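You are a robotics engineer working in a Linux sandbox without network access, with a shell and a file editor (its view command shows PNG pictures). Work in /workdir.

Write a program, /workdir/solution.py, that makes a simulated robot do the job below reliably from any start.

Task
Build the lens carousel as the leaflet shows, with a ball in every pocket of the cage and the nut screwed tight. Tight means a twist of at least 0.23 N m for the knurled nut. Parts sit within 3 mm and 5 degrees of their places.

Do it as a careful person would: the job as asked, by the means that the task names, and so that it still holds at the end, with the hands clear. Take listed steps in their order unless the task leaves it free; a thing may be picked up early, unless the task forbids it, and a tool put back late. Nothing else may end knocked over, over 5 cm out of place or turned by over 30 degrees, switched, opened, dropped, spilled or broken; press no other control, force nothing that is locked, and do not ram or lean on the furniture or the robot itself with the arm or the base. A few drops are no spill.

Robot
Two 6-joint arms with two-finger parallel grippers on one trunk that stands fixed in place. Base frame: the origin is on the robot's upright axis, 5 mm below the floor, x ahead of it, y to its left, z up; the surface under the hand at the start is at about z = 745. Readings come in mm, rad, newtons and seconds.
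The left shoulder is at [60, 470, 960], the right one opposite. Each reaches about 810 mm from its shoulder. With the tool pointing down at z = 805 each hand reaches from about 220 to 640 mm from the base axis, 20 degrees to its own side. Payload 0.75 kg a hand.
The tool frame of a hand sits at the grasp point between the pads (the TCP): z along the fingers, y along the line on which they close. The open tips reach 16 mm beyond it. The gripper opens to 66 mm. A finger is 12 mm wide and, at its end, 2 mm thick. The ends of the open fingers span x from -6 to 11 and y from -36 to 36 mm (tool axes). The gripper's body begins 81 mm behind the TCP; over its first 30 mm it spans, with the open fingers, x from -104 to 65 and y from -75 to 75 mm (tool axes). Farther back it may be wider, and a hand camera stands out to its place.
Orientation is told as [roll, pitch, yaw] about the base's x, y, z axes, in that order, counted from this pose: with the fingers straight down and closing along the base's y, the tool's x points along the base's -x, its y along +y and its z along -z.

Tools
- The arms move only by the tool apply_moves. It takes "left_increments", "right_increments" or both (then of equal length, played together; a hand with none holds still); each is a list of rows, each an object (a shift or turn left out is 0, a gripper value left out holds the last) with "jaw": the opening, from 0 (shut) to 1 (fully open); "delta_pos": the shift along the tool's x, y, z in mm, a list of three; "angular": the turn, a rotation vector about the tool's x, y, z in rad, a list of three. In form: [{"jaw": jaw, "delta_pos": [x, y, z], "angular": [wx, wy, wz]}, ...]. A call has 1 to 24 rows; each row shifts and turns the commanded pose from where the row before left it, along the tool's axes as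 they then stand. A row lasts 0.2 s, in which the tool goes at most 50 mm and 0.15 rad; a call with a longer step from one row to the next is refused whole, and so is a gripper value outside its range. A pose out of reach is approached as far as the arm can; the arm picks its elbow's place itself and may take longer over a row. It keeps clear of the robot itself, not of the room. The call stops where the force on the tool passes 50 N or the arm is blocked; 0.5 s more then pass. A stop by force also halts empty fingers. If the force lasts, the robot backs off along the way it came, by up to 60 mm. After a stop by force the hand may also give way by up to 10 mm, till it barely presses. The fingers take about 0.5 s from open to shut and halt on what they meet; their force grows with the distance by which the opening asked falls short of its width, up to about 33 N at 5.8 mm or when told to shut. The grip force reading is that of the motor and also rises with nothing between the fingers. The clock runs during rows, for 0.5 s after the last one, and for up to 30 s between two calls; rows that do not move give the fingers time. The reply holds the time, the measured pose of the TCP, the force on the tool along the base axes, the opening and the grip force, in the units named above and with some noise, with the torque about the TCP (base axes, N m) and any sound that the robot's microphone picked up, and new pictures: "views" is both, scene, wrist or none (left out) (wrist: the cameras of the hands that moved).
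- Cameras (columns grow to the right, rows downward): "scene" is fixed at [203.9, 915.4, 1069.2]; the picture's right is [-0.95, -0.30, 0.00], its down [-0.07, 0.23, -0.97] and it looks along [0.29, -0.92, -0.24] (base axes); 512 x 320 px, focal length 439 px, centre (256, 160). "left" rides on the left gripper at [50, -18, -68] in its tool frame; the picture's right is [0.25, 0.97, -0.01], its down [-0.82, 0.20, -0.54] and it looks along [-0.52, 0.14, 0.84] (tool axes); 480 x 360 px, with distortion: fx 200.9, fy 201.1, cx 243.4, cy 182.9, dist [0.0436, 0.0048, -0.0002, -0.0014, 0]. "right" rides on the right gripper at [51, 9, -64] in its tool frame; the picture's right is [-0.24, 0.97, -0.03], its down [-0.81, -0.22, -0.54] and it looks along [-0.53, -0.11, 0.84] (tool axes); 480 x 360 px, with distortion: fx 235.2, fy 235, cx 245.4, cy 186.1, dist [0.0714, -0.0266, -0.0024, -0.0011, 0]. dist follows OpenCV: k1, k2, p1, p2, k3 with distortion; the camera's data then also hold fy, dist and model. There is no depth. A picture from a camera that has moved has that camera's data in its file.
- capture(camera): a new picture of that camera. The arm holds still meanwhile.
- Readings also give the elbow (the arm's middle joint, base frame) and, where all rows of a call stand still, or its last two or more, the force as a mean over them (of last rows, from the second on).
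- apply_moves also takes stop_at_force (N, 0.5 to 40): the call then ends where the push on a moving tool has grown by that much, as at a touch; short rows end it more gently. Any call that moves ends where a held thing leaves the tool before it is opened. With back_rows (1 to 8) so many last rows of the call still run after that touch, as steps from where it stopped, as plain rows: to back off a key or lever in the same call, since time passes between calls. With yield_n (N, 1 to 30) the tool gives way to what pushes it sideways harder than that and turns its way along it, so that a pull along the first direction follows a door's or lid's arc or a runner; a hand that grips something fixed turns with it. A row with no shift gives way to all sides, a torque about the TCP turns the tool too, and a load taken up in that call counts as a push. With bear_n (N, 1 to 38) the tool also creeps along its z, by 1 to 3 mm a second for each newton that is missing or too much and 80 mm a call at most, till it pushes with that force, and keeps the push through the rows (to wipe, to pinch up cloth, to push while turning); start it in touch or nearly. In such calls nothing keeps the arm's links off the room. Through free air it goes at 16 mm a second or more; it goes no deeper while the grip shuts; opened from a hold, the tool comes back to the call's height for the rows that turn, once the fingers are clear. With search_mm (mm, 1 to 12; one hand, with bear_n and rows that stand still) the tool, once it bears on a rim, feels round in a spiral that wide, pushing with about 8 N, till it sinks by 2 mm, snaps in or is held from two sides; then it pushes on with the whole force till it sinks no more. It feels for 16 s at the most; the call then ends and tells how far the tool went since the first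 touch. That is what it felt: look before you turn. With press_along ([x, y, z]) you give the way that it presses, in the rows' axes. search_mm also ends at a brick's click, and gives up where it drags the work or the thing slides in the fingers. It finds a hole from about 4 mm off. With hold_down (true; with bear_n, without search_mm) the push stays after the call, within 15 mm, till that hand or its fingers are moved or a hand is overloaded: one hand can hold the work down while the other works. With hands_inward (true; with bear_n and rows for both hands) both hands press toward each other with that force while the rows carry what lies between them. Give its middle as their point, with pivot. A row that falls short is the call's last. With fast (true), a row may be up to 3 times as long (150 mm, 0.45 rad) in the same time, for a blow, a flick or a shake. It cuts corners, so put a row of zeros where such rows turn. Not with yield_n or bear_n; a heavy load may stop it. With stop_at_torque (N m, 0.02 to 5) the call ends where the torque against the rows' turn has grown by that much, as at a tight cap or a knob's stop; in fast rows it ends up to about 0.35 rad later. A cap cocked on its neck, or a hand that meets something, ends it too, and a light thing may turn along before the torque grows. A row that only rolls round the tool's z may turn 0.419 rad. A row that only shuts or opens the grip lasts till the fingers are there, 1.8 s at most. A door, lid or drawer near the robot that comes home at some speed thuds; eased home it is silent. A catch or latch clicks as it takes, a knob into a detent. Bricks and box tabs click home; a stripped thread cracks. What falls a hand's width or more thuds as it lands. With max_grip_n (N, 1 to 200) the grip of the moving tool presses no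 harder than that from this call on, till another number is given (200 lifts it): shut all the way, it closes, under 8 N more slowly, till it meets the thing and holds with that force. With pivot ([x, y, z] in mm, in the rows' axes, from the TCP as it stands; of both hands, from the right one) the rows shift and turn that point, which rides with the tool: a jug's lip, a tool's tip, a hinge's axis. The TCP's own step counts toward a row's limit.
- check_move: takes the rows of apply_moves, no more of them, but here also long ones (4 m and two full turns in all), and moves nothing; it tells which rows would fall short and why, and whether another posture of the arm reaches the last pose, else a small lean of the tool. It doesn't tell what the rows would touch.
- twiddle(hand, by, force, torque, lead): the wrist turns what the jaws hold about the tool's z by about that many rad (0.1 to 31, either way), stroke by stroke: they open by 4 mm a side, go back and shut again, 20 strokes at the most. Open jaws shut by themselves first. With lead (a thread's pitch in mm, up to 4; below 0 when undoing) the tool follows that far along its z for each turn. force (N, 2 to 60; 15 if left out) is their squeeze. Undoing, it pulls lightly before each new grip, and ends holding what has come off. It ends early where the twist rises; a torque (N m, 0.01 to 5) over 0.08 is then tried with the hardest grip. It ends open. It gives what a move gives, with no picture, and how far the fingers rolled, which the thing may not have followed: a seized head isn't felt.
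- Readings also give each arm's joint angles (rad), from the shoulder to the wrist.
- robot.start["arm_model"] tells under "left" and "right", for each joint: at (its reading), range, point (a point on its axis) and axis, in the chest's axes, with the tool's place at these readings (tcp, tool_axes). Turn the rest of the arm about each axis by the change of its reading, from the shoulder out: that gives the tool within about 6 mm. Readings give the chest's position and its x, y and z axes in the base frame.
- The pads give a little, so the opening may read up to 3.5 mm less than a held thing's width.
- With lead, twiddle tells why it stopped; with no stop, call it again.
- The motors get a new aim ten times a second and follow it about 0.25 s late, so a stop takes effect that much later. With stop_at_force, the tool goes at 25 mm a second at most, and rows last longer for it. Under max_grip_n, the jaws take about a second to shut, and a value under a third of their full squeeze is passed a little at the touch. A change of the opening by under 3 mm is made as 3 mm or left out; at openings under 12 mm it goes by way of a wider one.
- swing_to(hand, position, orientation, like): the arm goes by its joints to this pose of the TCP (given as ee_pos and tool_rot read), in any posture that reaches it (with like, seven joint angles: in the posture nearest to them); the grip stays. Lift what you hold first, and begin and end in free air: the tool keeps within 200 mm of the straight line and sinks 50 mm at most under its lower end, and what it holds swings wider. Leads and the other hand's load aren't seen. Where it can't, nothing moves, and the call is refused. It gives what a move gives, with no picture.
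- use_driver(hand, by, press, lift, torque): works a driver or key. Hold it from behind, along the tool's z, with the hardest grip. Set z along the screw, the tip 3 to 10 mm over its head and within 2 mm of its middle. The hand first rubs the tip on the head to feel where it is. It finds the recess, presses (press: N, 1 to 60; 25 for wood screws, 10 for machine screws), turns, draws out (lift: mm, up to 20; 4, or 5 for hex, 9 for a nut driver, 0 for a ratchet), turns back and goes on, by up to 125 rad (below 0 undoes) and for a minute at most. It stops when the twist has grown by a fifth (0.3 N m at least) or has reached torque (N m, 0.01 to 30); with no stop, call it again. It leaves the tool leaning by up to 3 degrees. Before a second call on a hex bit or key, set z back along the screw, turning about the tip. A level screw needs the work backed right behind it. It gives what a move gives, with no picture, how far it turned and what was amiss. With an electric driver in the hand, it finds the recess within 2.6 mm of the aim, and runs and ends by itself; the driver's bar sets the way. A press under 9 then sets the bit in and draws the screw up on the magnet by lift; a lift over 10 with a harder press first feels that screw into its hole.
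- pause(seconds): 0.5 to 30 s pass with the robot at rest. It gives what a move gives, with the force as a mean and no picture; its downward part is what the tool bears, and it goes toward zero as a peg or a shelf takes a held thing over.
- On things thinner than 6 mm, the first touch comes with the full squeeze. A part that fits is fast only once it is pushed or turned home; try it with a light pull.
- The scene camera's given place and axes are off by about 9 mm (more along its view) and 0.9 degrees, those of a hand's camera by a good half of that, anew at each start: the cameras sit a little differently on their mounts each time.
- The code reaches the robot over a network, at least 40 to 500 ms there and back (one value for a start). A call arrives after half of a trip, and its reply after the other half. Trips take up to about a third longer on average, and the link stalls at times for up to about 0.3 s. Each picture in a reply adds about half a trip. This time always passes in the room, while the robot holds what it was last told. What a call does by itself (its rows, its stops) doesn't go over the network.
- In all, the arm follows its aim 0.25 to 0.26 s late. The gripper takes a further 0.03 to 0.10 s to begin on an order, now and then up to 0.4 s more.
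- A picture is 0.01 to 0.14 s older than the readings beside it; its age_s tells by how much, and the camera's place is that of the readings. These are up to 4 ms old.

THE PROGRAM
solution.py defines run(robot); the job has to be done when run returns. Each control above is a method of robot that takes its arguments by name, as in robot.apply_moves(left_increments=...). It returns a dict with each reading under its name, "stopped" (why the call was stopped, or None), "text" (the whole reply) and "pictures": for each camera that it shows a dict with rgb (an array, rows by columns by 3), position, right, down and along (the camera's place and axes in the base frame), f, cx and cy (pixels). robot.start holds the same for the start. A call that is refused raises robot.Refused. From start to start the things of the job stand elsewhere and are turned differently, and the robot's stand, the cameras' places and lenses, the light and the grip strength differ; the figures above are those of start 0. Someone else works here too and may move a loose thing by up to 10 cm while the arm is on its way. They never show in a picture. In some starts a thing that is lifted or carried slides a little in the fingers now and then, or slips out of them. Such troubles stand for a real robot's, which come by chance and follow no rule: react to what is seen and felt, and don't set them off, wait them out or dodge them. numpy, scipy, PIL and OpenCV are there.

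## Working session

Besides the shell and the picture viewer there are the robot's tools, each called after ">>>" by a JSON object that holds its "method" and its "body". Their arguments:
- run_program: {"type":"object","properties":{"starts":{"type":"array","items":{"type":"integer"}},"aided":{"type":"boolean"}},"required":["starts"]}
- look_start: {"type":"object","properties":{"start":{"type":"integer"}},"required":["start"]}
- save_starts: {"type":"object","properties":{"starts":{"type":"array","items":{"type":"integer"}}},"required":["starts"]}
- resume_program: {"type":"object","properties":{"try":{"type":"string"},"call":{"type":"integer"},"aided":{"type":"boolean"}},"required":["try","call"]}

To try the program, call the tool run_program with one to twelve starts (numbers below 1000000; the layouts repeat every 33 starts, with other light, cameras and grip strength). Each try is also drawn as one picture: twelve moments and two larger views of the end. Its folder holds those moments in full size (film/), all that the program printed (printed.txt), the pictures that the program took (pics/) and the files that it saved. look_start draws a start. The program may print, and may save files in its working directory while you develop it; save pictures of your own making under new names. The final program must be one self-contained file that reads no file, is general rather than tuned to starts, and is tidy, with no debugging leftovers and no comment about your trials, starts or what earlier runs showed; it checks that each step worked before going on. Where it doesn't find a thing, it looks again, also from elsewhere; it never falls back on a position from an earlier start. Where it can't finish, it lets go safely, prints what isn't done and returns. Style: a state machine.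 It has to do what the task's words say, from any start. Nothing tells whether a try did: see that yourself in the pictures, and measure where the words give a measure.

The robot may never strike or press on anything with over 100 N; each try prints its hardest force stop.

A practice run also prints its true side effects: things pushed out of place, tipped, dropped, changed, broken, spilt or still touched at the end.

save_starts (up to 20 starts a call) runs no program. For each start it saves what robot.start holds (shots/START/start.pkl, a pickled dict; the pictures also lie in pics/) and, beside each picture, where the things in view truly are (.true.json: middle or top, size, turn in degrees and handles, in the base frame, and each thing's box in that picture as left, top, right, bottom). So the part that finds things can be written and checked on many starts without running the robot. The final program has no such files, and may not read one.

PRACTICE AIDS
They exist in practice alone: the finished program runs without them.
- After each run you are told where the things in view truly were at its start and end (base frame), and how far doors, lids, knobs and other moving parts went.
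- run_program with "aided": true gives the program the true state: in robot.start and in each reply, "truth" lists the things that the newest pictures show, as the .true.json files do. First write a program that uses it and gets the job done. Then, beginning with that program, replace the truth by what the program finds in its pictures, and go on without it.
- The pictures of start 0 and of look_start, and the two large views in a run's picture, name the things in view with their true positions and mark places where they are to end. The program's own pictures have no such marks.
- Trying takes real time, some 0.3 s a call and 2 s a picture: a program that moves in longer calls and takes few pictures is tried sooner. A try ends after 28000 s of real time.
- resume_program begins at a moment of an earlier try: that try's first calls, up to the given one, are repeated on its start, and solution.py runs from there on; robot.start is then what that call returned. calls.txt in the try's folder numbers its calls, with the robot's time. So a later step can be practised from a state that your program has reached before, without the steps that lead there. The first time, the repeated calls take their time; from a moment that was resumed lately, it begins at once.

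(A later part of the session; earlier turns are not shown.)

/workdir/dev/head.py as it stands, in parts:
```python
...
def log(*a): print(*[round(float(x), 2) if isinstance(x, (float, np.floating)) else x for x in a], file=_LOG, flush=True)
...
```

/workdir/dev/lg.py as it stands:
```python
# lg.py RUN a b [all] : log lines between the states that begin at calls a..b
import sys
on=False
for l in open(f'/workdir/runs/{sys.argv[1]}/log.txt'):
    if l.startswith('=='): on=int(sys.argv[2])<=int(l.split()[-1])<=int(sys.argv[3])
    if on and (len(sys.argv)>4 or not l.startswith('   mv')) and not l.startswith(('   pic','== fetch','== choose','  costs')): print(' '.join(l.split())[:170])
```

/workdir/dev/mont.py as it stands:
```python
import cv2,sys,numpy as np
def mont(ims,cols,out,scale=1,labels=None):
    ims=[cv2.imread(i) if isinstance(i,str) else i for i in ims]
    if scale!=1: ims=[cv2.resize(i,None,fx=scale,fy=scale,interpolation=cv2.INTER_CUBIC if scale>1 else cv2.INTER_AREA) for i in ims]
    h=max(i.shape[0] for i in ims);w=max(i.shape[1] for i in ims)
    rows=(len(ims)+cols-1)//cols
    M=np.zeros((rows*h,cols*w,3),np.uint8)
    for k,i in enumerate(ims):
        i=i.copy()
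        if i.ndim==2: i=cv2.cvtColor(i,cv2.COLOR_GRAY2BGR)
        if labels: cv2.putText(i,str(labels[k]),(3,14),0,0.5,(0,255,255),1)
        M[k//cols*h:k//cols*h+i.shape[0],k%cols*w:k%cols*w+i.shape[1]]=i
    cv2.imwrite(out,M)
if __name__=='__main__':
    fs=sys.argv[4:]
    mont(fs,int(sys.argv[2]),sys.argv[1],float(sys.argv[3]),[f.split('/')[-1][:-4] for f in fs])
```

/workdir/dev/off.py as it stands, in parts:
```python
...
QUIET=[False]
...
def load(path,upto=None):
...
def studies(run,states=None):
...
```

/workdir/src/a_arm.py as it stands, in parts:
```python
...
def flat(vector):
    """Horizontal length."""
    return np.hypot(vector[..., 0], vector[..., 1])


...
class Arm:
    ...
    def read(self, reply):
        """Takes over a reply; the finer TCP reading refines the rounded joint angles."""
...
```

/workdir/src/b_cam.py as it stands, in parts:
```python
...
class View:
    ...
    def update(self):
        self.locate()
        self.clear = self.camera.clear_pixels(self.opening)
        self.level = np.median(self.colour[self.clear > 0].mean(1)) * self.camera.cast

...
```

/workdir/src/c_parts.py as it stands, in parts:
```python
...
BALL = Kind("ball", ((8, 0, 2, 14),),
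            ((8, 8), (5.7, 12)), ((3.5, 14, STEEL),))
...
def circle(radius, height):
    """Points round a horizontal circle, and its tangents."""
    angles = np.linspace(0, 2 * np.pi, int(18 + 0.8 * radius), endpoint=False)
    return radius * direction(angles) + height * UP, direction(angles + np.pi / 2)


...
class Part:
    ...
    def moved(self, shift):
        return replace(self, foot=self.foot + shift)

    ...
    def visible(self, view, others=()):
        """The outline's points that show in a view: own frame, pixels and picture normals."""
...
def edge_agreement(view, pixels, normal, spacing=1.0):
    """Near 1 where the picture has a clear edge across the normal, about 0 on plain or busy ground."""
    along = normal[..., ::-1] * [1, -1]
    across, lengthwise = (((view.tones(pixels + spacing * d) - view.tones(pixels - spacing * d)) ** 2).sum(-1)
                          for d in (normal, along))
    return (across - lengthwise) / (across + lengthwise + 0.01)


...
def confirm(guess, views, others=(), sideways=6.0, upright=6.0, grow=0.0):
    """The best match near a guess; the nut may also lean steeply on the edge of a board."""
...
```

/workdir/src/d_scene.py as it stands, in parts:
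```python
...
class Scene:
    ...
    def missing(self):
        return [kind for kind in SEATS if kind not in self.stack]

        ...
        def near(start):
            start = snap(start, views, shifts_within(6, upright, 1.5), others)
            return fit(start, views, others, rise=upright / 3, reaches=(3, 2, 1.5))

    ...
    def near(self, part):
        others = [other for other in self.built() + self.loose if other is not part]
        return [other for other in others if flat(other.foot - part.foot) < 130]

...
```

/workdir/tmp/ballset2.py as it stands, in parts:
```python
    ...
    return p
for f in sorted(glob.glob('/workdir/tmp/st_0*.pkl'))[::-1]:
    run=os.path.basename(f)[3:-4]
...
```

```bash
cd /workdir && cat > tmp/bs.py <<'EOF'
import glob,re,numpy as np,pickle
np.set_printoptions(precision=2,suppress=True,linewidth=200)
num=lambda s:[float(x) for x in re.findall(r'-?\d+\.?\d*(?:e-?\d+)?',s)]
R=[]
for f in sorted(glob.glob('/workdir/runs/0*_start*/log.txt')):
    run=f.split('/')[3]
    if int(run[:3])<23: continue
    L=open(f).read().split('\n');table=size=None
    for i,l in enumerate(L):
        if l.startswith('=='): call=l.split()[-1]
        if l.startswith('  base'): n=num(l);table,size=n[2],n[3]/170
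        if l.startswith('  stack') and num(l)[6]>.38: table=num(l)[2]
        if l.startswith('  close ball'):
            n=num(l);r=dict(run=run,call=call,h=(n[2]-table)/size,d=n[3:6],s=n[7],lead=n[8],xy=n[:2],grip=None)
            for j in range(i+1,min(i+25,len(L))):
                if L[j].startswith('=='): break
                if L[j].startswith('  grip') and L[j+1].startswith('   mv'):
                    m=num(L[j+1]);r.update(grip=num(L[j])[0],ez=m[5],Fz=m[11],op=m[12]-16*size)
                    if L[j+2].startswith('  load'): r['ls']=num(L[j+2])[7]
            R.append(r)
G=[r for r in R if r['grip'] is not None and 'ls' in r]
print(len(R),len(G))
for k in ('h','s','grip','ez','Fz','op','ls'): print(k,np.percentile([r[k] for r in G],[0,.5,2,10,50,90,98,99.5,100]))
print('dop',np.percentile([r['op']-r['grip'] for r in G],[0,.5,2,10,50,90,98,99.5,100]))
for r in G:
    if r['Fz']<-4.2 or r['s']<.42 or r['op']-r['grip']>.6: print({k:(round(v,2) if isinstance(v,float) else v) for k,v in r.items()})
print(np.histogram([r['h'] for r in G],np.arange(-6,22,1))[0])
EOF
python tmp/bs.py; cat dev/replay.py | head -50; ls tmp/st_* | wc -l; ls dev
```

```text
876 731
h [-5.88 -5.15 -3.16  3.99  7.82 11.63 14.6  15.65 16.73]
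s [0.26 0.3  0.37 0.46 0.59 0.67 0.7  0.72 0.74]
grip [-1.96 -1.96 -1.93 -1.83 -1.61 -1.4  -1.31 -1.23 -1.1 ]
ez [-8.7  -6.94 -5.94 -3.7  -0.1   1.9   2.7   3.24  4.  ]
Fz [-6.5 -4.  -3.8 -3.4 -2.7 -1.9 -1.5 -1.1 -0.9]
op [-1.96 -1.96 -1.93 -1.83 -1.61 -1.4  -1.31 -1.23 -0.9 ]
ls [0.08 0.16 0.23 0.34 0.48 0.57 0.63 0.65 0.68]
dop [-0.2  -0.01 -0.   -0.    0.    0.    0.    0.01  0.3 ]
{'run': '023_start53', 'call': '351', 'h': 5.51, 'd': [1.2, -0.0, -1.7], 's': 0.4, 'lead': 0.25, 'xy': [537.7, 221.8], 'grip': -1.78, 'ez': -4.7, 'Fz': -2.8, 'op': -1.78, 'ls': 0.26}
{'run': '023_start53', 'call': '378', 'h': 5.51, 'd': [-0.1, -0.3, -0.2], 's': 0.41, 'lead': 0.21, 'xy': [341.2, 154.4], 'grip': -1.78, 'ez': -0.9, 'Fz': -2.4, 'op': -1.78, 'ls': 0.28}
{'run': '023_start56', 'call': '400', 'h': 7.73, 'd': [9.0, -6.8, -8.7], 's': 0.26, 'lead': 0.34, 'xy': [643.6, 242.4], 'grip': -1.82, 'ez': -2.6, 'Fz': -2.1, 'op': -1.82, 'ls': 0.4}
{'run': '023_start56', 'call': '463', 'h': 2.06, 'd': [2.0, -0.4, -3.5], 's': 0.31, 'lead': 0.18, 'xy': [635.9, 208.5], 'grip': -1.62, 'ez': -3.2, 'Fz': -3.6, 'op': -1.62, 'ls': 0.41}
{'run': '023_start60', 'call': '421', 'h': 9.2, 'd': [4.7, -5.1, -8.3], 's': 0.4, 'lead': 0.29, 'xy': [597.1, 161.5], 'grip': -1.62, 'ez': -6.4, 'Fz': -2.9, 'op': -1.62, 'ls': 0.47}
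{'run': '023_start61', 'call': '433', 'h': -1.93, 'd': [4.8, -1.8, -0.6], 's': 0.36, 'lead': 0.27, 'xy': [640.3, 260.7], 'grip': -1.76, 'ez': -4.8, 'Fz': -2.1, 'op': -1.76, 'ls': 0.55}
{'run': '024_start65', 'call': '429', 'h': -2.4, 'd': [0.1, 0.2, -0.0], 's': 0.38, 'lead': 0.21, 'xy': [546.6, 213.1], 'grip': -1.79, 'ez': -4.2, 'Fz': -2.4, 'op': -1.79, 'ls': 0.28}
{'run': '024_start66', 'call': '301', 'h': 1.02, 'd': [-0.3, 0.2, 6.5], 's': 0.37, 'lead': 0.18, 'xy': [505.4, 151.5], 'grip': -1.76, 'ez': -2.9, 'Fz': -3.2, 'op': -1.76, 'ls': 0.41}
{'run': '024_start66', 'call': '371', 'h': 6.8, 'd': [-1.8, -0.1, 1.0], 's': 0.4, 'lead': 0.27, 'xy': [564.1, 303.4], 'grip': -1.76, 'ez': -3.5, 'Fz': -1.9, 'op': -1.76, 'ls': 0.4}
{'run': '024_start67', 'call': '390', 'h': 6.92, 'd': [-1.2, -0.1, 1.5], 's': 0.37, 'lead': 0.31, 'xy': [564.0, 291.5], 'grip': -1.4, 'ez': -2.3, 'Fz': -2.5, 'op': -1.4, 'ls': 0.43}
{'run': '024_start70', 'call': '429', 'h': 7.75, 'd': [-0.1, -0.1, -0.1], 's': 0.33, 'lead': 0.26, 'xy': [568.6, 75.2], 'grip': -1.69, 'ez': -4.4, 'Fz': -3.3, 'op': -1.69, 'ls': 0.55}
{'run': '024_start71', 'call': '380', 'h': 0.0, 'd': [1.9, 0.0, -0.8], 's': 0.38, 'lead': 0.29, 'xy': [415.7, 243.1], 'grip': -1.61, 'ez': -0.2, 'Fz': -2.9, 'op': -1.61, 'ls': 0.28}
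{'run': '027_start65', 'call': '475', 'h': -2.5, 'd': [0.1, -0.2, -0.2], 's': 0.38, 'lead': 0.4, 'xy': [546.7, 213.6], 'grip': -1.8, 'ez': -1.9, 'Fz': -2.9, 'op': -1.8, 'ls': 0.33}
{'run': '027_start84', 'call': '457', 'h': -4.92, 'd': [-3.1, 0.9, 3.3], 's': 0.39, 'lead': 0.24, 'xy': [503.2, 122.8], 'grip': -1.39, 'ez': -5.9, 'Fz': -2.0, 'op': -1.4, 'ls': 0.37}
{'run': '027_start84', 'call': '794', 'h': -3.56, 'd': [-0.1, 0.2, 4.5], 's': 0.29, 'lead': 0.23, 'xy': [500.8, 187.0], 'grip': -1.89, 'ez': -8.5, 'Fz': -5.8, 'op': -1.6, 'ls': 0.46}
{'run': '027_start98', 'call': '406', 'h': -1.62, 'd': [0.5, -0.9, -1.7], 's': 0.36, 'lead': 0.24, 'xy': [547.3, 212.7], 'grip': -1.93, 'ez': -2.3, 'Fz': -3.0, 'op': -1.93, 'ls': 0.27}
{'run': '028_start76', 'call': '373', 'h': 5.84, 'd': [-0.2, 0.2, -0.5], 's': 0.38, 'lead': 0.23, 'xy': [549.7, 226.7], 'grip': -1.64, 'ez': -3.0, 'Fz': -2.1, 'op': -1.64, 'ls': 0.34}
{'run': '028_start77', 'call': '364', 'h': -2.34, 'd': [-3.3, 1.6, 1.3], 's': 0.39, 'lead': 0.29, 'xy': [574.3, 408.7], 'grip': -1.86, 'ez': -2.1, 'Fz': -2.6, 'op': -1.86, 'ls': 0.54}
{'run': '028_start77', 'call': '429', 'h': -1.17, 'd': [2.5, 0.0, -2.5], 's': 0.4, 'lead': 0.16, 'xy': [582.1, 338.1], 'grip': -1.86, 'ez': -4.1, 'Fz': -3.1, 'op': -1.86, 'ls': 0.36}
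{'run': '028_start78', 'call': '338', 'h': 5.85, 'd': [1.7, -0.5, -2.5], 's': 0.39, 'lead': 0.3, 'xy': [504.4, 191.2], 'grip': -1.44, 'ez': -4.1, 'Fz': -3.1, 'op': -1.44, 'ls': 0.43}
{'run': '028_start80', 'call': '334', 'h': 6.23, 'd': [0.3, 0.1, -0.9], 's': 0.38, 'lead': 0.53, 'xy': [422.2, 161.4], 'grip': -1.64, 'ez': -1.2, 'Fz': -2.6, 'op': -1.64, 'ls': 0.48}
{'run': '028_start84', 'call': '393', 'h': -3.54, 'd': [-0.1, -0.7, -4.1], 's': 0.28, 'lead': 0.24, 'xy': [500.5, 121.5], 'grip': -1.45, 'ez': -2.9, 'Fz': -1.6, 'op': -1.45, 'ls': 0.44}
{'run': '029_start102', 'call': '417', 'h': -4.39, 'd': [0.0, 1.0, 0.5], 's': 0.35, 'lead': 0.38, 'xy': [624.7, 209.2], 'grip': -1.76, 'ez': -7.2, 'Fz': -2.2, 'op': -1.76, 'ls': 0.25}
{'run': '029_start103', 'call': '360', 'h': 5.48, 'd': [-1.7, -0.0, 1.9], 's': 0.41, 'lead': 0.27, 'xy': [570.5, 75.1], 'grip': -1.76, 'ez': -4.3, 'Fz': -3.2, 'op': -1.76, 'ls': 0.49}
{'run': '029_start86', 'call': '416', 'h': 8.54, 'd': [-0.2, -0.3, 0.6], 's': 0.41, 'lead': 0.17, 'xy': [536.4, 221.4], 'grip': -1.72, 'ez': -6.0, 'Fz': -3.1, 'op': -1.72, 'ls': 0.35}
{'run': '029_start99', 'call': '316', 'h': -0.6, 'd': [-0.1, -0.0, -0.6], 's': 0.38, 'lead': 0.26, 'xy': [505.6, 151.5], 'grip': -1.59, 'ez': -4.6, 'Fz': -3.1, 'op': -1.59, 'ls': 0.32}
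{'run': '029_start99', 'call': '380', 'h': 5.13, 'd': [0.4, 1.4, -1.1], 's': 0.37, 'lead': 0.46, 'xy': [560.2, 181.1], 'grip': -1.59, 'ez': -4.7, 'Fz': -2.1, 'op': -1.59, 'ls': 0.45}
{'run': '030_start101', 'call': '384', 'h': -1.5, 'd': [-1.4, 1.3, -0.4], 's': 0.4, 'lead': 0.23, 'xy': [607.5, 260.4], 'grip': -1.88, 'ez': -3.3, 'Fz': -2.6, 'op': -1.87, 'ls': 0.4}
{'run': '030_start89', 'call': '372', 'h': 5.21, 'd': [0.6, -0.3, 0.0], 's': 0.41, 'lead': 0.34, 'xy': [517.6, 219.7], 'grip': -1.48, 'ez': -2.8, 'Fz': -1.6, 'op': -1.48, 'ls': 0.35}
{'run': '030_start93', 'call': '363', 'h': 8.59, 'd': [0.4, -1.6, -3.4], 's': 0.38, 'lead': 0.17, 'xy': [596.6, 163.0], 'grip': -1.83, 'ez': -3.4, 'Fz': -2.8, 'op': -1.83, 'ls': 0.41}
{'run': '030_start95', 'call': '343', 'h': 14.05, 'd': [8.3, 3.0, 5.8], 's': 0.28, 'lead': 0.45, 'xy': [499.7, 286.2], 'grip': -1.5, 'ez': -1.7, 'Fz': -1.7, 'op': -1.5, 'ls': 0.19}
{'run': '030_start95', 'call': '399', 'h': 11.16, 'd': [9.0, 4.2, 2.7], 's': 0.4, 'lead': 0.39, 'xy': [420.2, 282.4], 'grip': -1.5, 'ez': 0.8, 'Fz': -3.0, 'op': -1.5, 'ls': 0.57}
{'run': '034_start106', 'call': '345', 'h': 5.05, 'd': [0.7, 0.1, -3.4], 's': 0.41, 'lead': 0.17, 'xy': [548.9, 278.4], 'grip': -1.49, 'ez': -3.2, 'Fz': -3.0, 'op': -1.49, 'ls': 0.29}
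{'run': '034_start106', 'call': '388', 'h': 4.46, 'd': [0.2, 0.1, -0.8], 's': 0.4, 'lead': 0.36, 'xy': [555.9, 332.3], 'grip': -1.49, 'ez': -3.5, 'Fz': -3.0, 'op': -1.49, 'ls': 0.3}
{'run': '034_start107', 'call': '313', 'h': 7.82, 'd': [0.2, -0.0, -0.4], 's': 0.38, 'lead': 0.5, 'xy': [319.3, 349.6], 'grip': -1.76, 'ez': 2.3, 'Fz': -2.1, 'op': -1.76, 'ls': 0.39}
{'run': '034_start107', 'call': '336', 'h': 8.74, 'd': [0.0, -0.5, -0.2], 's': 0.35, 'lead': 0.33, 'xy': [503.5, 392.1], 'grip': -1.76, 'ez': -0.9, 'Fz': -2.7, 'op': -1.76, 'ls': 0.37}
{'run': '034_start107', 'call': '406', 'h': 8.54, 'd': [1.8, 0.2, -2.3], 's': 0.36, 'lead': 0.34, 'xy': [504.8, 459.1], 'grip': -1.76, 'ez': -1.0, 'Fz': -3.3, 'op': -1.76, 'ls': 0.46}
{'run': '034_start113', 'call': '434', 'h': 5.67, 'd': [1.9, 0.1, -3.5], 's': 0.4, 'lead': 0.36, 'xy': [621.3, 244.3], 'grip': -1.53, 'ez': -4.6, 'Fz': -3.4, 'op': -1.53, 'ls': 0.39}
{'run': '034_start114', 'call': '317', 'h': 7.88, 'd': [5.8, -2.8, -7.5], 's': 0.39, 'lead': 0.17, 'xy': [483.4, 237.1], 'grip': -1.55, 'ez': -2.9, 'Fz': -3.0, 'op': -1.55, 'ls': 0.35}
{'run': '034_start114', 'call': '414', 'h': 8.37, 'd': [0.8, -0.0, -1.5], 's': 0.36, 'lead': 0.32, 'xy': [593.6, 387.8], 'grip': -1.55, 'ez': -4.5, 'Fz': -3.3, 'op': -1.55, 'ls': 0.29}
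{'run': '035_start116', 'call': '272', 'h': 6.21, 'd': [-2.8, 0.3, -0.5], 's': 0.4, 'lead': 0.19, 'xy': [483.3, 197.7], 'grip': -1.77, 'ez': -2.7, 'Fz': -2.1, 'op': -1.77, 'ls': 0.1}
{'run': '035_start116', 'call': '314', 'h': 7.14, 'd': [-0.4, -0.1, 0.2], 's': 0.4, 'lead': 0.27, 'xy': [493.3, 309.2], 'grip': -1.77, 'ez': -0.7, 'Fz': -2.6, 'op': -1.77, 'ls': 0.23}
{'run': '035_start116', 'call': '357', 'h': -0.72, 'd': [2.5, -0.3, -4.3], 's': 0.3, 'lead': 0.23, 'xy': [405.6, 156.3], 'grip': -1.77, 'ez': -0.8, 'Fz': -2.1, 'op': -1.77, 'ls': 0.26}
{'run': '035_start117', 'call': '471', 'h': -5.77, 'd': [0.9, -0.3, -1.4], 's': 0.36, 'lead': 0.34, 'xy': [590.3, 329.1], 'grip': -1.62, 'ez': -4.5, 'Fz': -3.3, 'op': -1.62, 'ls': 0.08}
{'run': '035_start125', 'call': '334', 'h': 3.74, 'd': [4.0, -4.6, 7.5], 's': 0.36, 'lead': 0.2, 'xy': [389.0, 278.4], 'grip': -1.1, 'ez': -4.5, 'Fz': -6.5, 'op': -0.9, 'ls': 0.2}
[  4   5   7  15  14  10   4   4   5   7  14  60 110 146 142  74  24  23  26  16  12   6   3   0   0   0   0]
# replay(run, patch): runs that try's own solution.py against its recorded replies; patch(G) may hook its globals
import pickle,os,io,contextlib
class End(BaseException): pass
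def replay(run,patch,upto=None):
    L=pickle.load(open(f'/workdir/runs/{run}/log.pkl','rb'));src=open(f'/workdir/runs/{run}/solution.py').read().replace("open('log.txt', 'w')","open('/dev/null','w')")
    G={'__name__':'__main__'};exec(compile(src,run,'exec'),G);patch(G)
    class R:
        start=L[0][2];Refused=type('Refused',(Exception,),{});i=0
        def __getattr__(s,n):
            def f(**k):
                R.i+=1
                if R.i>=(upto or len(L)): raise End
                if L[R.i][0]=='refused': raise R.Refused()
                if L[R.i][0]!=n or set(L[R.i][1])!=set(k): print('diverged at',R.i);raise End
                return L[R.i][2]
            return f
    try:
        with contextlib.redirect_stdout(io.StringIO()) if not G.get('LOUD') else contextlib.nullcontext(): G['_run'](G['_Spy'](R()))
    except End: pass
    return G,R.i
91
arm0.py
ba.py
base0.py
build.py
cages.py
dump.py
dump1.py
dumprace.py
ed.py
fing.py
grab.py
head.py
kin.py
lg.py
lint.py
mont.py
off.py
replay.py
seq.py
slips.py
sum.py
tr.py
v0.py
watch.sh
```

```bash
cd /workdir && cat dev/dump.py | head -40; ls tmp/st_* | sed 's/.*st_//; s/_start.*//' | uniq -c; df -h . | tail -1
```

```text
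# dump.py runs... -> tmp/st_<run>.pkl : every study (and the first survey) with its views, scene state and truth; load with off.studies(run)
exec(open('/workdir/dev/replay.py').read())
import sys,numpy as np
def pt(p): return (p.kind.name,p.foot,p.size,p.axes,p.score)
for run in sys.argv[1:]:
    D=[]
    def patch(G):
        def vw(v): c=v.camera;return dict(rgb=v.rgb,eye=v.eye,axes=v.axes,opening=v.opening,level=v.level,call=v.call,truth=v.truth,side=c.arm.side,cam={k:x for k,x in vars(c).items() if k!='arm'})
        def sc(s): return dict(base=pt(s.base),size=s.size,leaflet=s.leaflet,printed=getattr(s,"printed",s.leaflet),outline=s.outline,stack=[k.name for k in s.stack],loose=[pt(p) for p in s.loose],cage_axes=s.cage_axes,filled=s.filled.copy())
        vi=G['View'].__init__
        def ni(s,*a): vi(s,*a);s.call=len(G['_CALLS'])-1;s.truth=G['_T'].get('t',[])
        G['View'].__init__=ni
        old=G['Hand'].study
        def new(s,point,distance,*a):
            v=old(s,point,distance,*a);f=sys._getframe(1);f=f.f_back if f.f_code.co_name=='study_stack' else f
            D.append(dict(state=f.f_code.co_name,point=point,views=[vw(x) for x in v],scene=sc(s.scene)));return v
        G['Hand'].study=new
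        fl=G['Scene'].find_loose
        def nf(s,top): fl(s,top);D.append(dict(state='survey',point=None,views=[vw(x) for x in top.views],scene=sc(s)))
        G['Scene'].find_loose=nf
    print(run,replay(run,patch)[1],len(D),flush=True);pickle.dump(D,open(f'/workdir/tmp/st_{run}.pkl','wb'))
      5 020
      6 021
     10 022
      6 023
      2 024
      8 027
      2 029
      1 nuts.pk
     11 s023
     10 s024
     10 s027
     10 s028
     10 s029
/dev/vda        252G   23G   59G  29% /
```

```bash
cd /workdir && export OMP_NUM_THREADS=1 && (python dev/dump.py 035_start125 035_start118 035_start122 035_start116 035_start117 & python dev/dump.py 030_start95 034_start114 034_start107 034_start108 035_start123; wait)
cat > tmp/bw.py <<'EOF'
exec(open('/workdir/dev/off.py').read())
QUIET[0]=True
for run in sys.argv[1:]:
    for s in studies(run,['take']):
        sc=s.scene
        if sc.missing[0] is not BALL: continue
        lead=min((p for p in sc.loose if p.kind is BALL),key=lambda p:flat(p.foot-s.point))
        a=confirm(lead,s.views,sc.near(lead),7.5,6)
        b=confirm(a,s.views,sc.near(lead),15,13)
        c=confirm(a,s.views,sc.near(lead),7.5,6)
        if np.linalg.norm(a.foot-b.foot)>1 or np.linalg.norm(a.foot-c.foot)>1 or a.score<.3:
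            t=min(s.T.get('ball',[np.zeros(6)]),key=lambda t:flat(t[:3]-a.foot))
            print(run,s.views[0].call,'lead %.2f a %.2f'%(lead.score,a.score),a.foot,'h %.0f'%(a.foot[2]-sc.table),'| wide %.2f'%b.score,b.foot-a.foot,'| again %.2f'%c.score,c.foot-a.foot,*(['true',t[:3]-a.foot] if t[0] else []))
EOF
python tmp/bw.py 035_start125 035_start118 035_start122 035_start116 035_start117 030_start95 034_start114 034_start107 034_start108 035_start123
```

```text
030_start95 789 65
034_start114 689 54
034_start107 734 49
035_start125 1374 183
034_start108 716 53
035_start118 694 50
035_start123 738 50
035_start122 806 63
035_start116 766 67
035_start117 841 61
035_start125 207 lead 0.35 a 0.55 [532.2 185.4 749.8] h 8 | wide 0.56 [ 0.1 -0.5 -1.2] | again 0.56 [ 0.  -0.5 -1.1]
035_start125 335 lead 0.20 a 0.36 [389.  278.4 744.8] h 4 | wide 0.70 [-3.9  3.5  9.8] | again 0.64 [-2.3  3.5  7.5]
035_start125 579 lead 0.17 a 0.00 [571.   85.7 728.3] h -13 | wide 0.00 [-7.9  6.5 10.2] | again 0.00 [-7.4  7.6  6.9]
035_start125 583 lead 0.16 a 0.06 [619.4 174.  752.9] h 11 | wide 0.05 [-5.   9.2 16.1] | again 0.00 [ 3.5 -1.3  1.3]
035_start125 717 lead 0.33 a 0.24 [528.6 -93.9 739.1] h -1 | wide 0.24 [ 0.9  0.  -1. ] | again 0.25 [ 1.   0.  -1.2]
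035_start125 722 lead 0.25 a 0.47 [527.7 -94.  738.7] h -2 | wide 0.48 [ 2.   0.4 -1.5] | again 0.48 [ 1.9  0.4 -1.1]
035_start125 787 lead 0.32 a 0.38 [442.3  24.4 776.2] h 36 | wide 0.26 [  5.8  -8.  -13.4] | again 0.67 [  4.6  -6.5 -11.2]
035_start125 797 lead 0.43 a 0.22 [373.3 287.8 753.7] h 14 | wide 0.60 [  5.3  -6.9 -13.7] | again 0.43 [ 4.  -5.2 -9.1]
035_start125 888 lead 0.33 a 0.20 [373.4 287.1 754.9] h 14 | wide 0.59 [  5.1  -6.2 -14.9] | again 0.40 [ 3.9 -4.7 -9.3]
035_start125 971 lead 0.19 a 0.00 [698.5 175.4 751.4] h 10 | wide 0.00 [-6.3 -8.6  4.9] | again 0.00 [-0.2  0.2  0.2]
035_start122 220 lead 0.36 a 0.55 [446.6 258.1 754. ] h 6 | wide 0.57 [ 0.4 -0.3 -0.9] | again 0.57 [ 0.4 -0.3 -0.8]
035_start122 391 lead 0.32 a 0.46 [646.4 243.6 750.1] h 2 | wide 0.45 [-0.7 -0.2  0.6] | again 0.45 [-0.8 -0.2  0.7]
035_start122 450 lead 0.36 a 0.26 [608.6  87.7 761.3] h 13 | wide 0.53 [ 17.8  -5.5 -17.1] | again 0.24 [ 6.4 -2.1 -5.7]
035_start122 485 lead 0.31 a 0.47 [604.8  83.6 762.2] h 14 | wide 0.39 [ 0.9 -0.1 -0.9] | again 0.43 [ 0.6  0.  -0.5]
035_start122 506 lead 0.47 a 0.00 [614.6  78.4 756.7] h 8 | wide 0.43 [ 13.7   3.2 -14.7] | again 0.41 [ 8.8  7.2 -8.7]
035_start116 358 lead 0.23 a 0.30 [405.6 156.3 735.8] h -1 | wide 0.35 [-1.5 -0.8 -1.6] | again 0.35 [-1.5 -0.9 -1.6]
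035_start116 463 lead 0.22 a 0.02 [344.3 222.5 736.1] h 0 | wide 0.02 [ 0.2 -0.2 -0.9] | again 0.01 [ 0.2 -0.2 -0.8]
035_start116 479 lead 0.34 a 0.42 [385.9 456.8 740.8] h 5 | wide 0.00 [-10.2  -4.3  -7.3] | again 0.41 [ 0.1  0.1 -0.5]
035_start117 438 lead 0.16 a 0.07 [567.6 322.3 773.8] h 25 | wide 0.08 [  9.9   4.1 -15.6] | again 0.04 [-1.5  1.7 -0.8]
035_start117 472 lead 0.34 a 0.36 [590.3 329.1 742.8] h -6 | wide 0.35 [-0.1 -0.1  0.1] | again 0.42 [-0.7 -0.1  1. ]
030_start95 344 lead 0.45 a 0.28 [499.7 286.2 749.4] h 15 | wide 0.51 [ 5.5  0.  -5.8] | again 0.52 [ 5.3  0.1 -5.5] true [ 6.3  4.8 -6.9]
030_start95 372 lead 0.41 a 0.56 [398.8 264.6 744.9] h 10 | wide 0.58 [ 1.5  0.1 -1.7] | again 0.58 [ 1.5  0.1 -1.9] true [ 3.2  4.4 -2.4]
030_start95 400 lead 0.39 a 0.40 [420.2 282.4 746.7] h 12 | wide 0.60 [ 2.4 -1.4 -2.5] | again 0.60 [ 2.4 -1.5 -2.4] true [ 3.8  2.6 -4.2]
030_start95 423 lead 0.28 a 0.00 [527.4 376.2 737.2] h 2 | wide 0.00 [ 2.4 -1.3 -3.7] | again 0.00 [ 2.1 -1.4 -3.1] true [184.6  38.8  -4.7]
034_start114 166 lead 0.36 a 0.54 [332.7 257.5 739.2] h 10 | wide 0.56 [ 0.3 -0.3 -0.9] | again 0.56 [ 0.3 -0.3 -0.8]
034_start114 190 lead 0.34 a 0.56 [363.2 429.  739.6] h 11 | wide 0.56 [ 0.4 -0.1 -1. ] | again 0.56 [ 0.6 -0.2 -1.4]
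034_start114 318 lead 0.17 a 0.39 [483.4 237.1 737.5] h 8 | wide 0.00 [  6.   15.2 -10.1] | again 0.38 [ 0.  -0.  -0.1]
034_start107 314 lead 0.50 a 0.38 [319.3 349.6 756.7] h 8 | wide 0.38 [-0.6 -0.5  1.3] | again 0.38 [-0.6 -0.5  1.4]
034_start107 364 lead 0.27 a 0.00 [410.3 371.5 756.6] h 7 | wide 0.00 [ 2.3 -1.8 -8. ] | again 0.00 [ 2.1 -1.7 -7.6]
034_start108 360 lead 0.23 a 0.07 [557.7 221.6 745.9] h -0 | wide 0.02 [ 0.6 -0.1 -1.3] | again 0.06 [ 0.5 -0.  -1. ]
034_start108 369 lead 0.37 a 0.00 [340.3 255.3 745.1] h -1 | wide 0.05 [ 0.1  0.3 -0.3] | again 0.05 [ 0.2  0.3 -0.3]
034_start108 380 lead 0.18 a 0.01 [335.2 399.6 746.1] h -0 | wide 0.00 [ 0.5  0.  -1.2] | again 0.00 [ 0.4  0.  -0.7]
034_start108 424 lead 0.22 a 0.04 [338.7 303.3 745. ] h -1 | wide 0.01 [ 0.5 -0.  -0.7] | again 0.01 [ 0.5 -0.  -0.5]
034_start108 432 lead 0.46 a 0.49 [627.5 319.9 742.4] h -4 | wide 0.49 [-1.9 -0.1  2.4] | again 0.49 [-2.  -0.   2.5]
035_start123 334 lead 0.34 a 0.57 [422.9 152.1 746.2] h 0 | wide 0.55 [ 0.8 -0.5 -2.2] | again 0.55 [ 0.7 -0.5 -2. ]
035_start123 403 lead 0.41 a 0.00 [563.3 192.5 737.8] h -9 | wide 0.01 [14.1  9.9  2.8] | again 0.00 [ 0.1  0.4 -0. ]
035_start123 411 lead 0.35 a 0.45 [593.2 205.2 740.6] h -6 | wide 0.44 [ 0.5 -0.  -1.2] | again 0.45 [ 0.1 -0.1 -0.5]
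```

```bash
cd /workdir && export OMP_NUM_THREADS=1 && python dev/lg.py 035_start122 440 530 | grep -v "^==" | cut -c1-140; cat > tmp/bv.py <<'EOF'
exec(open('/workdir/dev/off.py').read())
QUIET[0]=True
ims=[];lab=[]
for s in studies(sys.argv[1],['take']):
    sc=s.scene
    if sc.missing[0] is not BALL or str(s.views[0].call) not in sys.argv[2:]: continue
    lead=min((p for p in sc.loose if p.kind is BALL),key=lambda p:flat(p.foot-s.point))
    a=confirm(lead,s.views,sc.near(lead),7.5,6)
    for v in s.views:
        im=v.rgb[:,:,::-1].copy()
        for p in a.visible(v)[1]: cv2.circle(im,tuple(np.round(p).astype(int).tolist()),0,(0,0,255),-1)
        ims.append(im);lab.append(v.call)
mont(ims,4,'/workdir/tmp/m.png',.75,lab)
EOF
python tmp/bv.py 035_start122 450 469 485 506
```

```text
search [388.2 466. 757.4] [] []
search [608.2 186. 757.4] [([614.0, 96.0, 764.0], 0.36)] []
close ball [608.6 87.7 761.3] d [-4.9 -8.5 -2.4] 0.0 0.26 lead 0.36 []
plan 0.3 [-40.9 40. 100. ]
grip ball -15.65 e [-2. 4.1 -6.9]
!! TROUBLE the ball is not in the fingers
stack [362.9 85.5 748.5] moved [0. 0.2 0.1] 0.76 []
pockets 74 100 116 6 129 110 100 95 92
close ball [605.4 83.6 761. ] d [-3.2 -4.1 -0.3] 0.0 0.31 lead 0.26 []
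plan 0.45 [ -1.6 48. 100. ]
grip ball -15.65 e [2.4 0.7 0.6]
!! TROUBLE the ball is not in the fingers
stack [363. 85.4 748.3] moved [ 0.1 -0.1 -0.2] 0.78 []
pockets 89 121 117 8 113 106 116 101 69
close ball [604.8 83.6 762.2] d [-0.6 0.1 1.3] 0.0 0.47 lead 0.31 []
plan 0.49 [ -1.7 48. 100. ]
grip ball -15.65 e [ -2.6 1.7 -10. ]
!! TROUBLE the ball is not in the fingers
stack [362.9 85.5 748.5] moved [-0.1 0.2 0.2] 0.78 []
pockets 88 117 114 6 134 105 93 106 87
close ball [614.6 78.4 756.7] d [ 9.8 -5.2 -5.5] 0.0 0.0 lead 0.47 []
search [604.8 83.6 757.5] [([629.0, 81.0, 741.0], 0.34)] []
close ball [627.5 81.8 743. ] d [-1.5 0.5 1.8] 0.0 0.56 lead 0.34 []
plan 0.38 [-40. 56. 100.]
grip ball -1.55 e [-0. 1.2 0.9]
load ball [-0.6 0.1 0. ] at [6.4 0.1 5.1] tilt 0.55 score 0.42 [626.6 83.7 766.2] []
```

View /workdir/tmp/m.png

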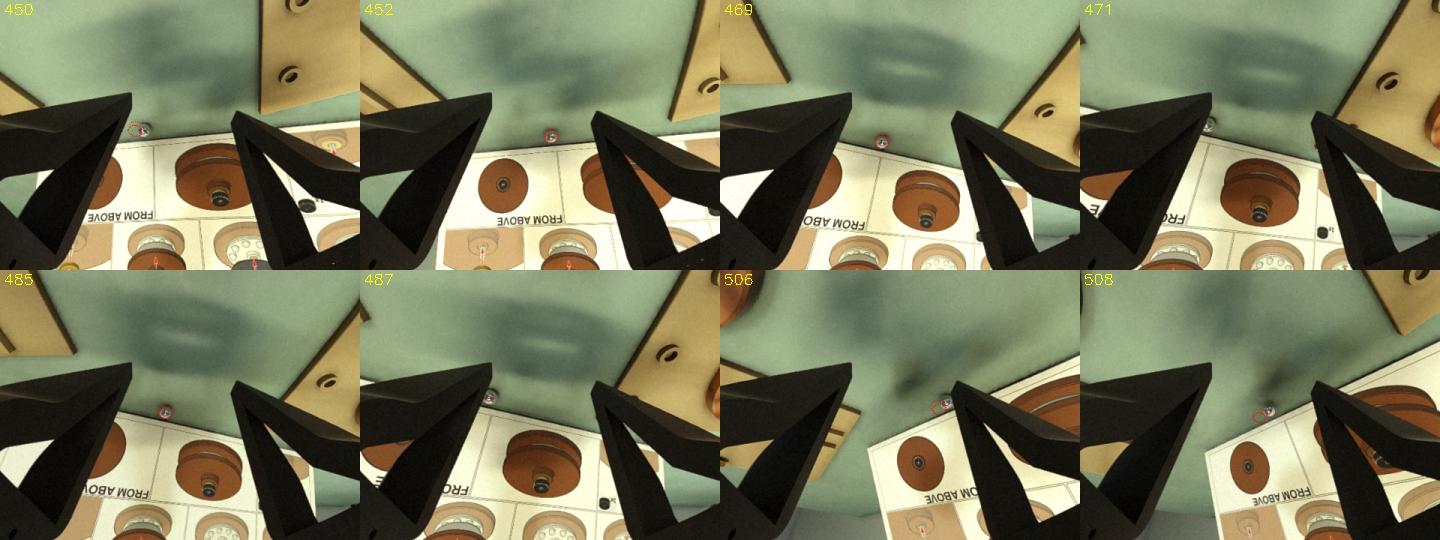

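```bash
cd /workdir && for s in 117 121; do echo $s; grep -E "^  (roll|tighten|seat\? nut)|^!!|^== (tighten|screw)" runs/035_start$s/log.txt | awk '{ if ($1=="tighten") printf "%.0f:%s ", $2,$3; else if ($1=="roll") printf "[roll %s %s] ", $2,$3; else print "\n" substr($0,1,70) }'; echo; done; python dev/lg.py 035_start118 330 330 a | cut -c1-130; python dev/lg.py 035_start118 373 373 a | cut -c1-130; python dev/lg.py 035_start118 331 400 | grep -E "close|plan|grip"
```

```text
117

  seat? nut [-0.   0.8  4.5] 0.0 0.74 1.0 []

== screw right [] 843.5 640

  seat? nut [ 0.3 -0.7  5.1] 0.0 0.74 1.0 []

== screw left [] 853.7 645
[roll -2.85 0.04] [roll -2.84 0.04] [roll -2.85 0.06] [roll -2.86 0.02] [roll -2.86 0.04] [roll -2.86 -0.01] [roll -2.85 0.11] 
  seat? nut [ 1.7 -1.4 -5.4] 0.0 0.67 1.0 []

== screw left [] 964.9 708

== tighten left [] 969.8 713
284:0.08 282:0.16 279:0.13 277:0.17 275:0.2 272:0.24 270:0.23 268:0.26 266:0.26 264:0.28 262:0.41 260:0.35 257:0.36 255:0.36 250:0.2 248:0.24 246:0.34 243:0.24 240:0.21 238:0.18 236:0.31 234:0.32 231:0.31 229:0.35 227:0.4 284:0.16 284:0.33 
121

  seat? nut [1.5 0.8 5.3] 0.0 0.72 1.0 []

== screw right [] 694.2 554

  seat? nut [0.4 1.1 7. ] 0.0 0.76 1.0 []

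== screw left [] 704.4 559
[roll -2.85 0.0] [roll -2.84 0.03] [roll -2.85 0.04] [roll -2.85 0.04] [roll 1.56 -0.02] 
  seat? nut [0.5 0.8 1.1] 0.0 0.71 1.0 []

== screw left [] 783.3 608

== tighten left [] 787.2 612
284:0.01 281:0.01 278:0.01 276:-0.01 273:-0.02 271:0.0 268:0.01 266:0.01 263:0.01 261:0.0 258:0.0 256:0.0 254:-0.01 251:0.03 248:0.0 246:0.0 243:-0.01 241:0.02 239:-0.04 236:-0.04 233:0.02 231:-0.01 229:-0.01 226:0.0 223:0.03 283:0.02 281:0.05 279:0.07 276:0.09 274:0.05 271:0.03 269:0.02 266:0.08 264:0.08 261:0.12 258:0.07 256:0.04 254:0.07 252:0.07 249:0.12 246:0.05 244:0.08 241:0.08 239:0.1 237:0.05 234:0.1 231:0.11 229:0.1 227:0.09 224:0.08 
!! TROUBLE the nut does not get tight 

  seat? nut [ 0.4 -0.2  0.8] 0.0 0.71 1.0 []

== screw left [] 918.2 771
[roll -2.84 0.01] [roll -2.84 0.0] [roll -1.29 -0.43] 
  seat? nut [ 0.1 -0.3 -2.2] 0.0 0.68 1.0 []

== screw left [] 966.1 801

== tighten left [] 970.0 805
285:0.18 284:0.31 280:0.24 277:0.2 276:0.28 274:0.31 270:0.21 268:0.22 265:0.21 263:0.22 261:0.25 259:0.3 256:0.3 254:0.35 252:0.39 250:0.42 248:0.43 
== take left ball 485.1 330
mv l [426.9 213.3 793. ] e [-0.6 1.2 -0.2] trim [-0.8 -1.8 3.1] F [-2.7, 1.7, 0.3] 65.9
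mv l [458. 264.7 793. ] e [-0.9 -0.9 1. ] trim [-0.4 -2.6 3.3] F [-2.0, 1.1, 0.8] 65.9
close ball [442.9 238.3 747.3] d [-0.5 -0.1 0.2] 0.0 0.52 lead 0.34 []
plan 0.11 [ 5.6 0. 100. ]
mv l [442.9 238.3 789. ] e [-0.8 -0.8 -0.3] trim [ 0.3 -2. 2.6] F [-0.8, 1.1, 0.2] 26.0
mv l [442.9 238.3 778.9] e [ 0.5 -2. 1.5] trim [ 0.8 -1.4 2.8] F [0.5, -0.4, 0.8] 26.0
mv l [442.9 238.3 766.9] e [0.7 0.1 0.9] trim [0.5 0. 1.8] F [1.0, -1.0, 1.3] 26.0
mv l [442.9 238.3 751.7] e [ 1.1 -0.2 4.9] trim [ 0.2 -0. 1.4] F [-2.4, 1.9, 13.4] 26.5
mv l [442.9 238.3 749.7] e [ 2. -0.8 7. ] trim [-0.2 0.1 1.4] F [-4.4, 3.1, 16.1] 26.5
mv l [442.9 238.3 747.7] e [ 2.1 -0.8 9. ] trim [-1. 0.4 1.4] F [-5.5, 3.0, 17.8] 26.5
mv l [442.9 238.3 757.2] e [ 0.9 -0.3 -0.5] trim [-1.9 0.7 1.4] F [2.1, -0.9, 1.2] 25.9
!! TROUBLE the fingers do not get down beside the ball
== take left ball 541.1 373
mv l [440.4 208.4 829.2] e [ 0.9 -0.6 1.5] trim [ 1.1 -0.1 3.9] F [-3.2, 2.8, -0.5] 65.7
mv l [440.4 208.4 793.2] e [0. 0.6 1.3] trim [0.5 0.3 2.9] F [1.3, -1.1, 1.0] 65.7
mv l [443.1 268.3 793.2] e [1.1 0.8 0.4] trim [ 0.5 -0.1 1.9] F [3.8, -2.9, -2.0] 65.7
close ball [442.9 238.5 747.5] d [-0.1 0.2 0.2] 0.0 0.55 lead 0.52 []
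plan 0.17 [ 25.6 0. 100. ]
mv l [442.9 238.5 789.1] e [-2.8 -0.5 -1. ] trim [-0.3 -0.7 1.7] F [-3.4, 3.1, 0.4] 25.8
mv l [442.9 238.5 779. ] e [ 1.9 -1.5 1.4] trim [ 1.7 -0.4 2.4] F [-1.7, 1.3, 1.0] 25.8
mv l [442.9 238.5 767. ] e [-0.1 0.6 0.3] trim [0.3 0.7 1.4] F [1.8, -0.4, 1.5] 25.8
mv l [442.9 238.5 751.9] e [0.3 0.5 4.8] trim [0.3 0.5 1.3] F [-4.1, 2.2, 13.4] 26.2
mv l [442.9 238.5 749.9] e [ 3.6 -1.4 6.9] trim [0.2 0.2 1.3] F [-6.5, 3.8, 15.0] 26.2
mv l [442.9 238.5 747.9] e [ 3.8 -1.6 8.8] trim [-1.2 0.8 1.3] F [-1.2, 1.6, 20.6] 26.2
mv l [442.9 238.5 757.2] e [-2.5 1.5 -0.6] trim [-2.8 1.4 1.3] F [3.8, -2.1, -2.0] 25.8
!! TROUBLE the fingers do not get down beside the ball
close ball [524.5 252.2 757. ] d [ 1.3 -0.4 1. ] 0.0 0.48 lead 0.18 []
plan 0.2 [ 16.1 0. 100. ]
grip ball -1.49 e [ 0.9 -0.7 0.9]
close ball [442.9 238.5 747.5] d [-0.1 0.2 0.2] 0.0 0.55 lead 0.52 []
plan 0.17 [ 25.6 0. 100. ]
close ball [442.8 237. 745.7] d [-0. -1.5 -1.8] 0.0 0.44 lead 0.55 []
plan 0.25 [-154.7 8. 100. ]
grip ball -1.49 e [-0. 0.1 -0.6]
```

```bash
cd /workdir && export OMP_NUM_THREADS=1 && cat > tmp/bw.py <<'EOF'
exec(open('/workdir/dev/off.py').read())
QUIET[0]=True
def sums(p,views,others): return sorted(float(edge_agreement(v,*p.visible(v,others)[1:]).sum()) if len(p.visible(v,others)[0]) else 0. for v in views)
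R=[]
for f in sorted(glob.glob('/workdir/tmp/st_0*.pkl'))[int(sys.argv[1])::2]:
    run=f.split('st_')[1][:-4]
    if run<'022': continue
    for s in studies(run,['take']):
        sc=s.scene
        if not sc.missing or sc.missing[0] is not BALL: continue
        lead=min((p for p in sc.loose if p.kind is BALL),key=lambda p:flat(p.foot-s.point));o=sc.near(lead)
        t0=time.time()
        a=confirm(lead,s.views,o,7.5,6)
        sights=[v.eye-a.foot for v in s.views]
        tr=[a]+[confirm(a.moved(r*g/g[2]),s.views,o,3,4.5) for g in sights for r in (-18,-9,0,9,18)]
        t=min(s.T.get('ball',[np.zeros(6)]),key=lambda t:flat(t[:3]-a.foot))
        R.append(dict(run=run,call=s.views[0].call,table=sc.table,true=t[:3],tr=[(p.foot,p.score,sums(p,s.views,o)) for p in tr],dt=time.time()-t0))
pickle.dump(R,open(f'/workdir/tmp/bw{sys.argv[1]}.pkl','wb'))
EOF
python tmp/bw.py 0 & python tmp/bw.py 1; wait
cat > tmp/bw2.py <<'EOF'
import pickle,numpy as np
np.set_printoptions(precision=1,suppress=True,linewidth=200)
R=sum((pickle.load(open(f'/workdir/tmp/bw{i}.pkl','rb')) for i in (0,1)),[])
print(len(R),np.mean([r['dt'] for r in R]))
W=[]
for r in R:
    a=r['tr'][0];b=max(r['tr'],key=lambda t:t[1]*(1 if t[2][-2]>9 else .7))
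    if b[1]>.26: W.append(b[2][-2])
    if max(a[1],b[1])>.26 and (np.linalg.norm(a[0]-b[0])>3 or b[2][-2]<12):
        print(r['run'][:3],r['run'][9:],r['call'],'a %.2f h%.0f'%(a[1],a[0][2]-r['table']),np.round(a[2]),'b %.2f'%b[1],np.round(b[2]),b[0]-a[0],*(['T',r['true']-a[0]] if r['true'][0] else []))
print(np.percentile(W,[0,1,2,5,10,25,50,90]))
EOF
python tmp/bw2.py
```

```text
510 0.17251687844594318
022 47 450 a 0.29 h37 [12. 17.] b 0.62 [24. 25.] [  7.   -8.5 -13.5] T [  7.1 -12.8 -19. ]
022 47 481 a 0.00 h40 [-5. 21.] b 0.50 [ 9. 26.] [ -1.3   9.5 -15.2] T [ -1.9   8.9 -21.7]
022 47 569 a 0.34 h33 [ 5. 29.] b 0.42 [10. 33.] [ 2.1 -0.6 -3. ] T [  7.7  -4.9 -15.8]
022 47 651 a 0.32 h32 [ 0. 32.] b 0.42 [11. 30.] [ 3.2 -1.  -5. ] T [  6.2  -4.2 -13.9]
022 51 656 a 0.00 h15 [0. 2.] b 0.33 [-1. 34.] [-5.9  2.4 14.1] T [-2.7  3.5  3.3]
022 51 695 a 0.30 h34 [ 2. 28.] b 0.46 [ 7. 34.] [  2.4  -4.9 -10.8] T [  0.7  -7.1 -15.7]
022 51 722 a 0.40 h27 [ 5. 34.] b 0.40 [ 5. 34.] [0. 0. 0.] T [ 0.2 -1.6 -7.9]
022 51 739 a 0.00 h19 [3. 9.] b 0.58 [11. 17.] [-0.9  0.4  1.7] T [-2.   1.9 -0.6]
022 51 833 a 0.13 h31 [-4. 31.] b 0.48 [14. 29.] [ 2.9 -3.6 -8.7] T [  1.2  -3.4 -12.3]
022 51 889 a 0.44 h28 [ 7. 37.] b 0.63 [13. 18.] [ 1.  -4.6 -7.1] T [ 0.  -4.9 -8.8]
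022 51 905 a 0.28 h20 [ 9. 11.] b 0.50 [13. 35.] [-1.7  2.1  4.8] T [-2.3  0.2 -0.4]
023 52 186 a 0.64 h8 [32. 33.] b 0.67 [31. 34.] [-1.8 -0.7  3.5] T [-6.1  4.4  1.8]
023 52 350 a 0.47 h-3 [22. 25.] b 0.51 [26. 26.] [-1.  -0.6  2.8] T [-4.1  6.8  2.7]
035 117 472 a 0.36 h-6 [21. 22.] b 0.45 [22. 24.] [-1.7  0.3  2.9]
035 122 391 a 0.46 h2 [21. 26.] b 0.46 [22. 25.] [-1.9 -0.3  2.5]
035 122 450 a 0.26 h13 [ 1. 28.] b 0.53 [25. 28.] [ 19.   -6.1 -18.5]
035 122 469 a 0.31 h12 [ 0. 30.] b 0.50 [ 6. 29.] [ 18.2  -1.6 -14.6]
035 122 485 a 0.47 h14 [ 1. 31.] b 0.55 [16. 30.] [ 20.3  -1.3 -16.7]
035 125 335 a 0.36 h4 [ 6. 31.] b 0.69 [32. 37.] [-3.8  3.6  9.7]
035 125 722 a 0.47 h-2 [21. 26.] b 0.48 [23. 25.] [ 2.5  0.9 -3.4]
035 125 787 a 0.38 h36 [ 7. 31.] b 0.67 [26. 26.] [  4.8  -6.7 -11.9]
035 125 797 a 0.22 h14 [-1. 23.] b 0.59 [30. 30.] [  5.2  -6.9 -13.3]
035 125 888 a 0.20 h14 [-2. 22.] b 0.60 [30. 31.] [  5.1  -6.1 -14.7]
022 33 426 a 0.11 h38 [ 6. 16.] b 0.53 [12. 33.] [  8.1  -9.9 -13.9] T [ 11.  -14.7 -17.9]
022 33 513 a 0.02 h32 [ 2. 11.] b 0.45 [11. 33.] [ 2.5  7.3 -4.7] T [  6.4  10.6 -12.3]
022 41 498 a 0.32 h10 [12. 16.] b 0.34 [11. 18.] [-1.2  0.1  2.6] T [-3.2  3.9 -3. ]
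022 50 320 a 0.40 h-4 [17. 23.] b 0.42 [20. 22.] [-1.9  1.4  3.3] T [-2.7  2.2  4.2]
022 50 430 a 0.01 h-15 [-1. 15.] b 0.29 [13. 14.] [-2.5  2.3 22.2] T [-4.1  2.3 23.7]
022 50 438 a 0.33 h5 [12. 21.] b 0.33 [12. 21.] [0. 0. 0.] T [-3.6 -0.3  3.9]
023 53 278 a 0.45 h7 [22. 23.] b 0.47 [22. 25.] [-1.4  0.6  2.7] T [-5.9  1.4  3.6]
023 53 379 a 0.41 h6 [16. 26.] b 0.45 [21. 25.] [-0.9  1.4  2.7] T [-6.2  2.6  4.2]
024 64 400 a 0.25 h10 [ 7. 21.] b 0.46 [21. 26.] [  6.3  -3.5 -11.3]
030 95 344 a 0.28 h15 [ 9. 19.] b 0.52 [24. 29.] [ 5.9  0.2 -6. ] T [ 6.3  4.8 -6.9]
030 95 400 a 0.40 h12 [18. 23.] b 0.60 [30. 31.] [ 2.4 -1.4 -2.4] T [ 3.8  2.6 -4.2]
030 95 507 a 0.47 h2 [25. 25.] b 0.47 [23. 24.] [ 2.2  0.1 -2.5] T [ 1.5  5.  -4.3]
034 108 432 a 0.49 h-4 [21. 28.] b 0.50 [23. 28.] [-1.5 -0.4  2.9]
[-1.1  8.7 10.7 16.5 19.4 24.2 28.4 33.1]
```

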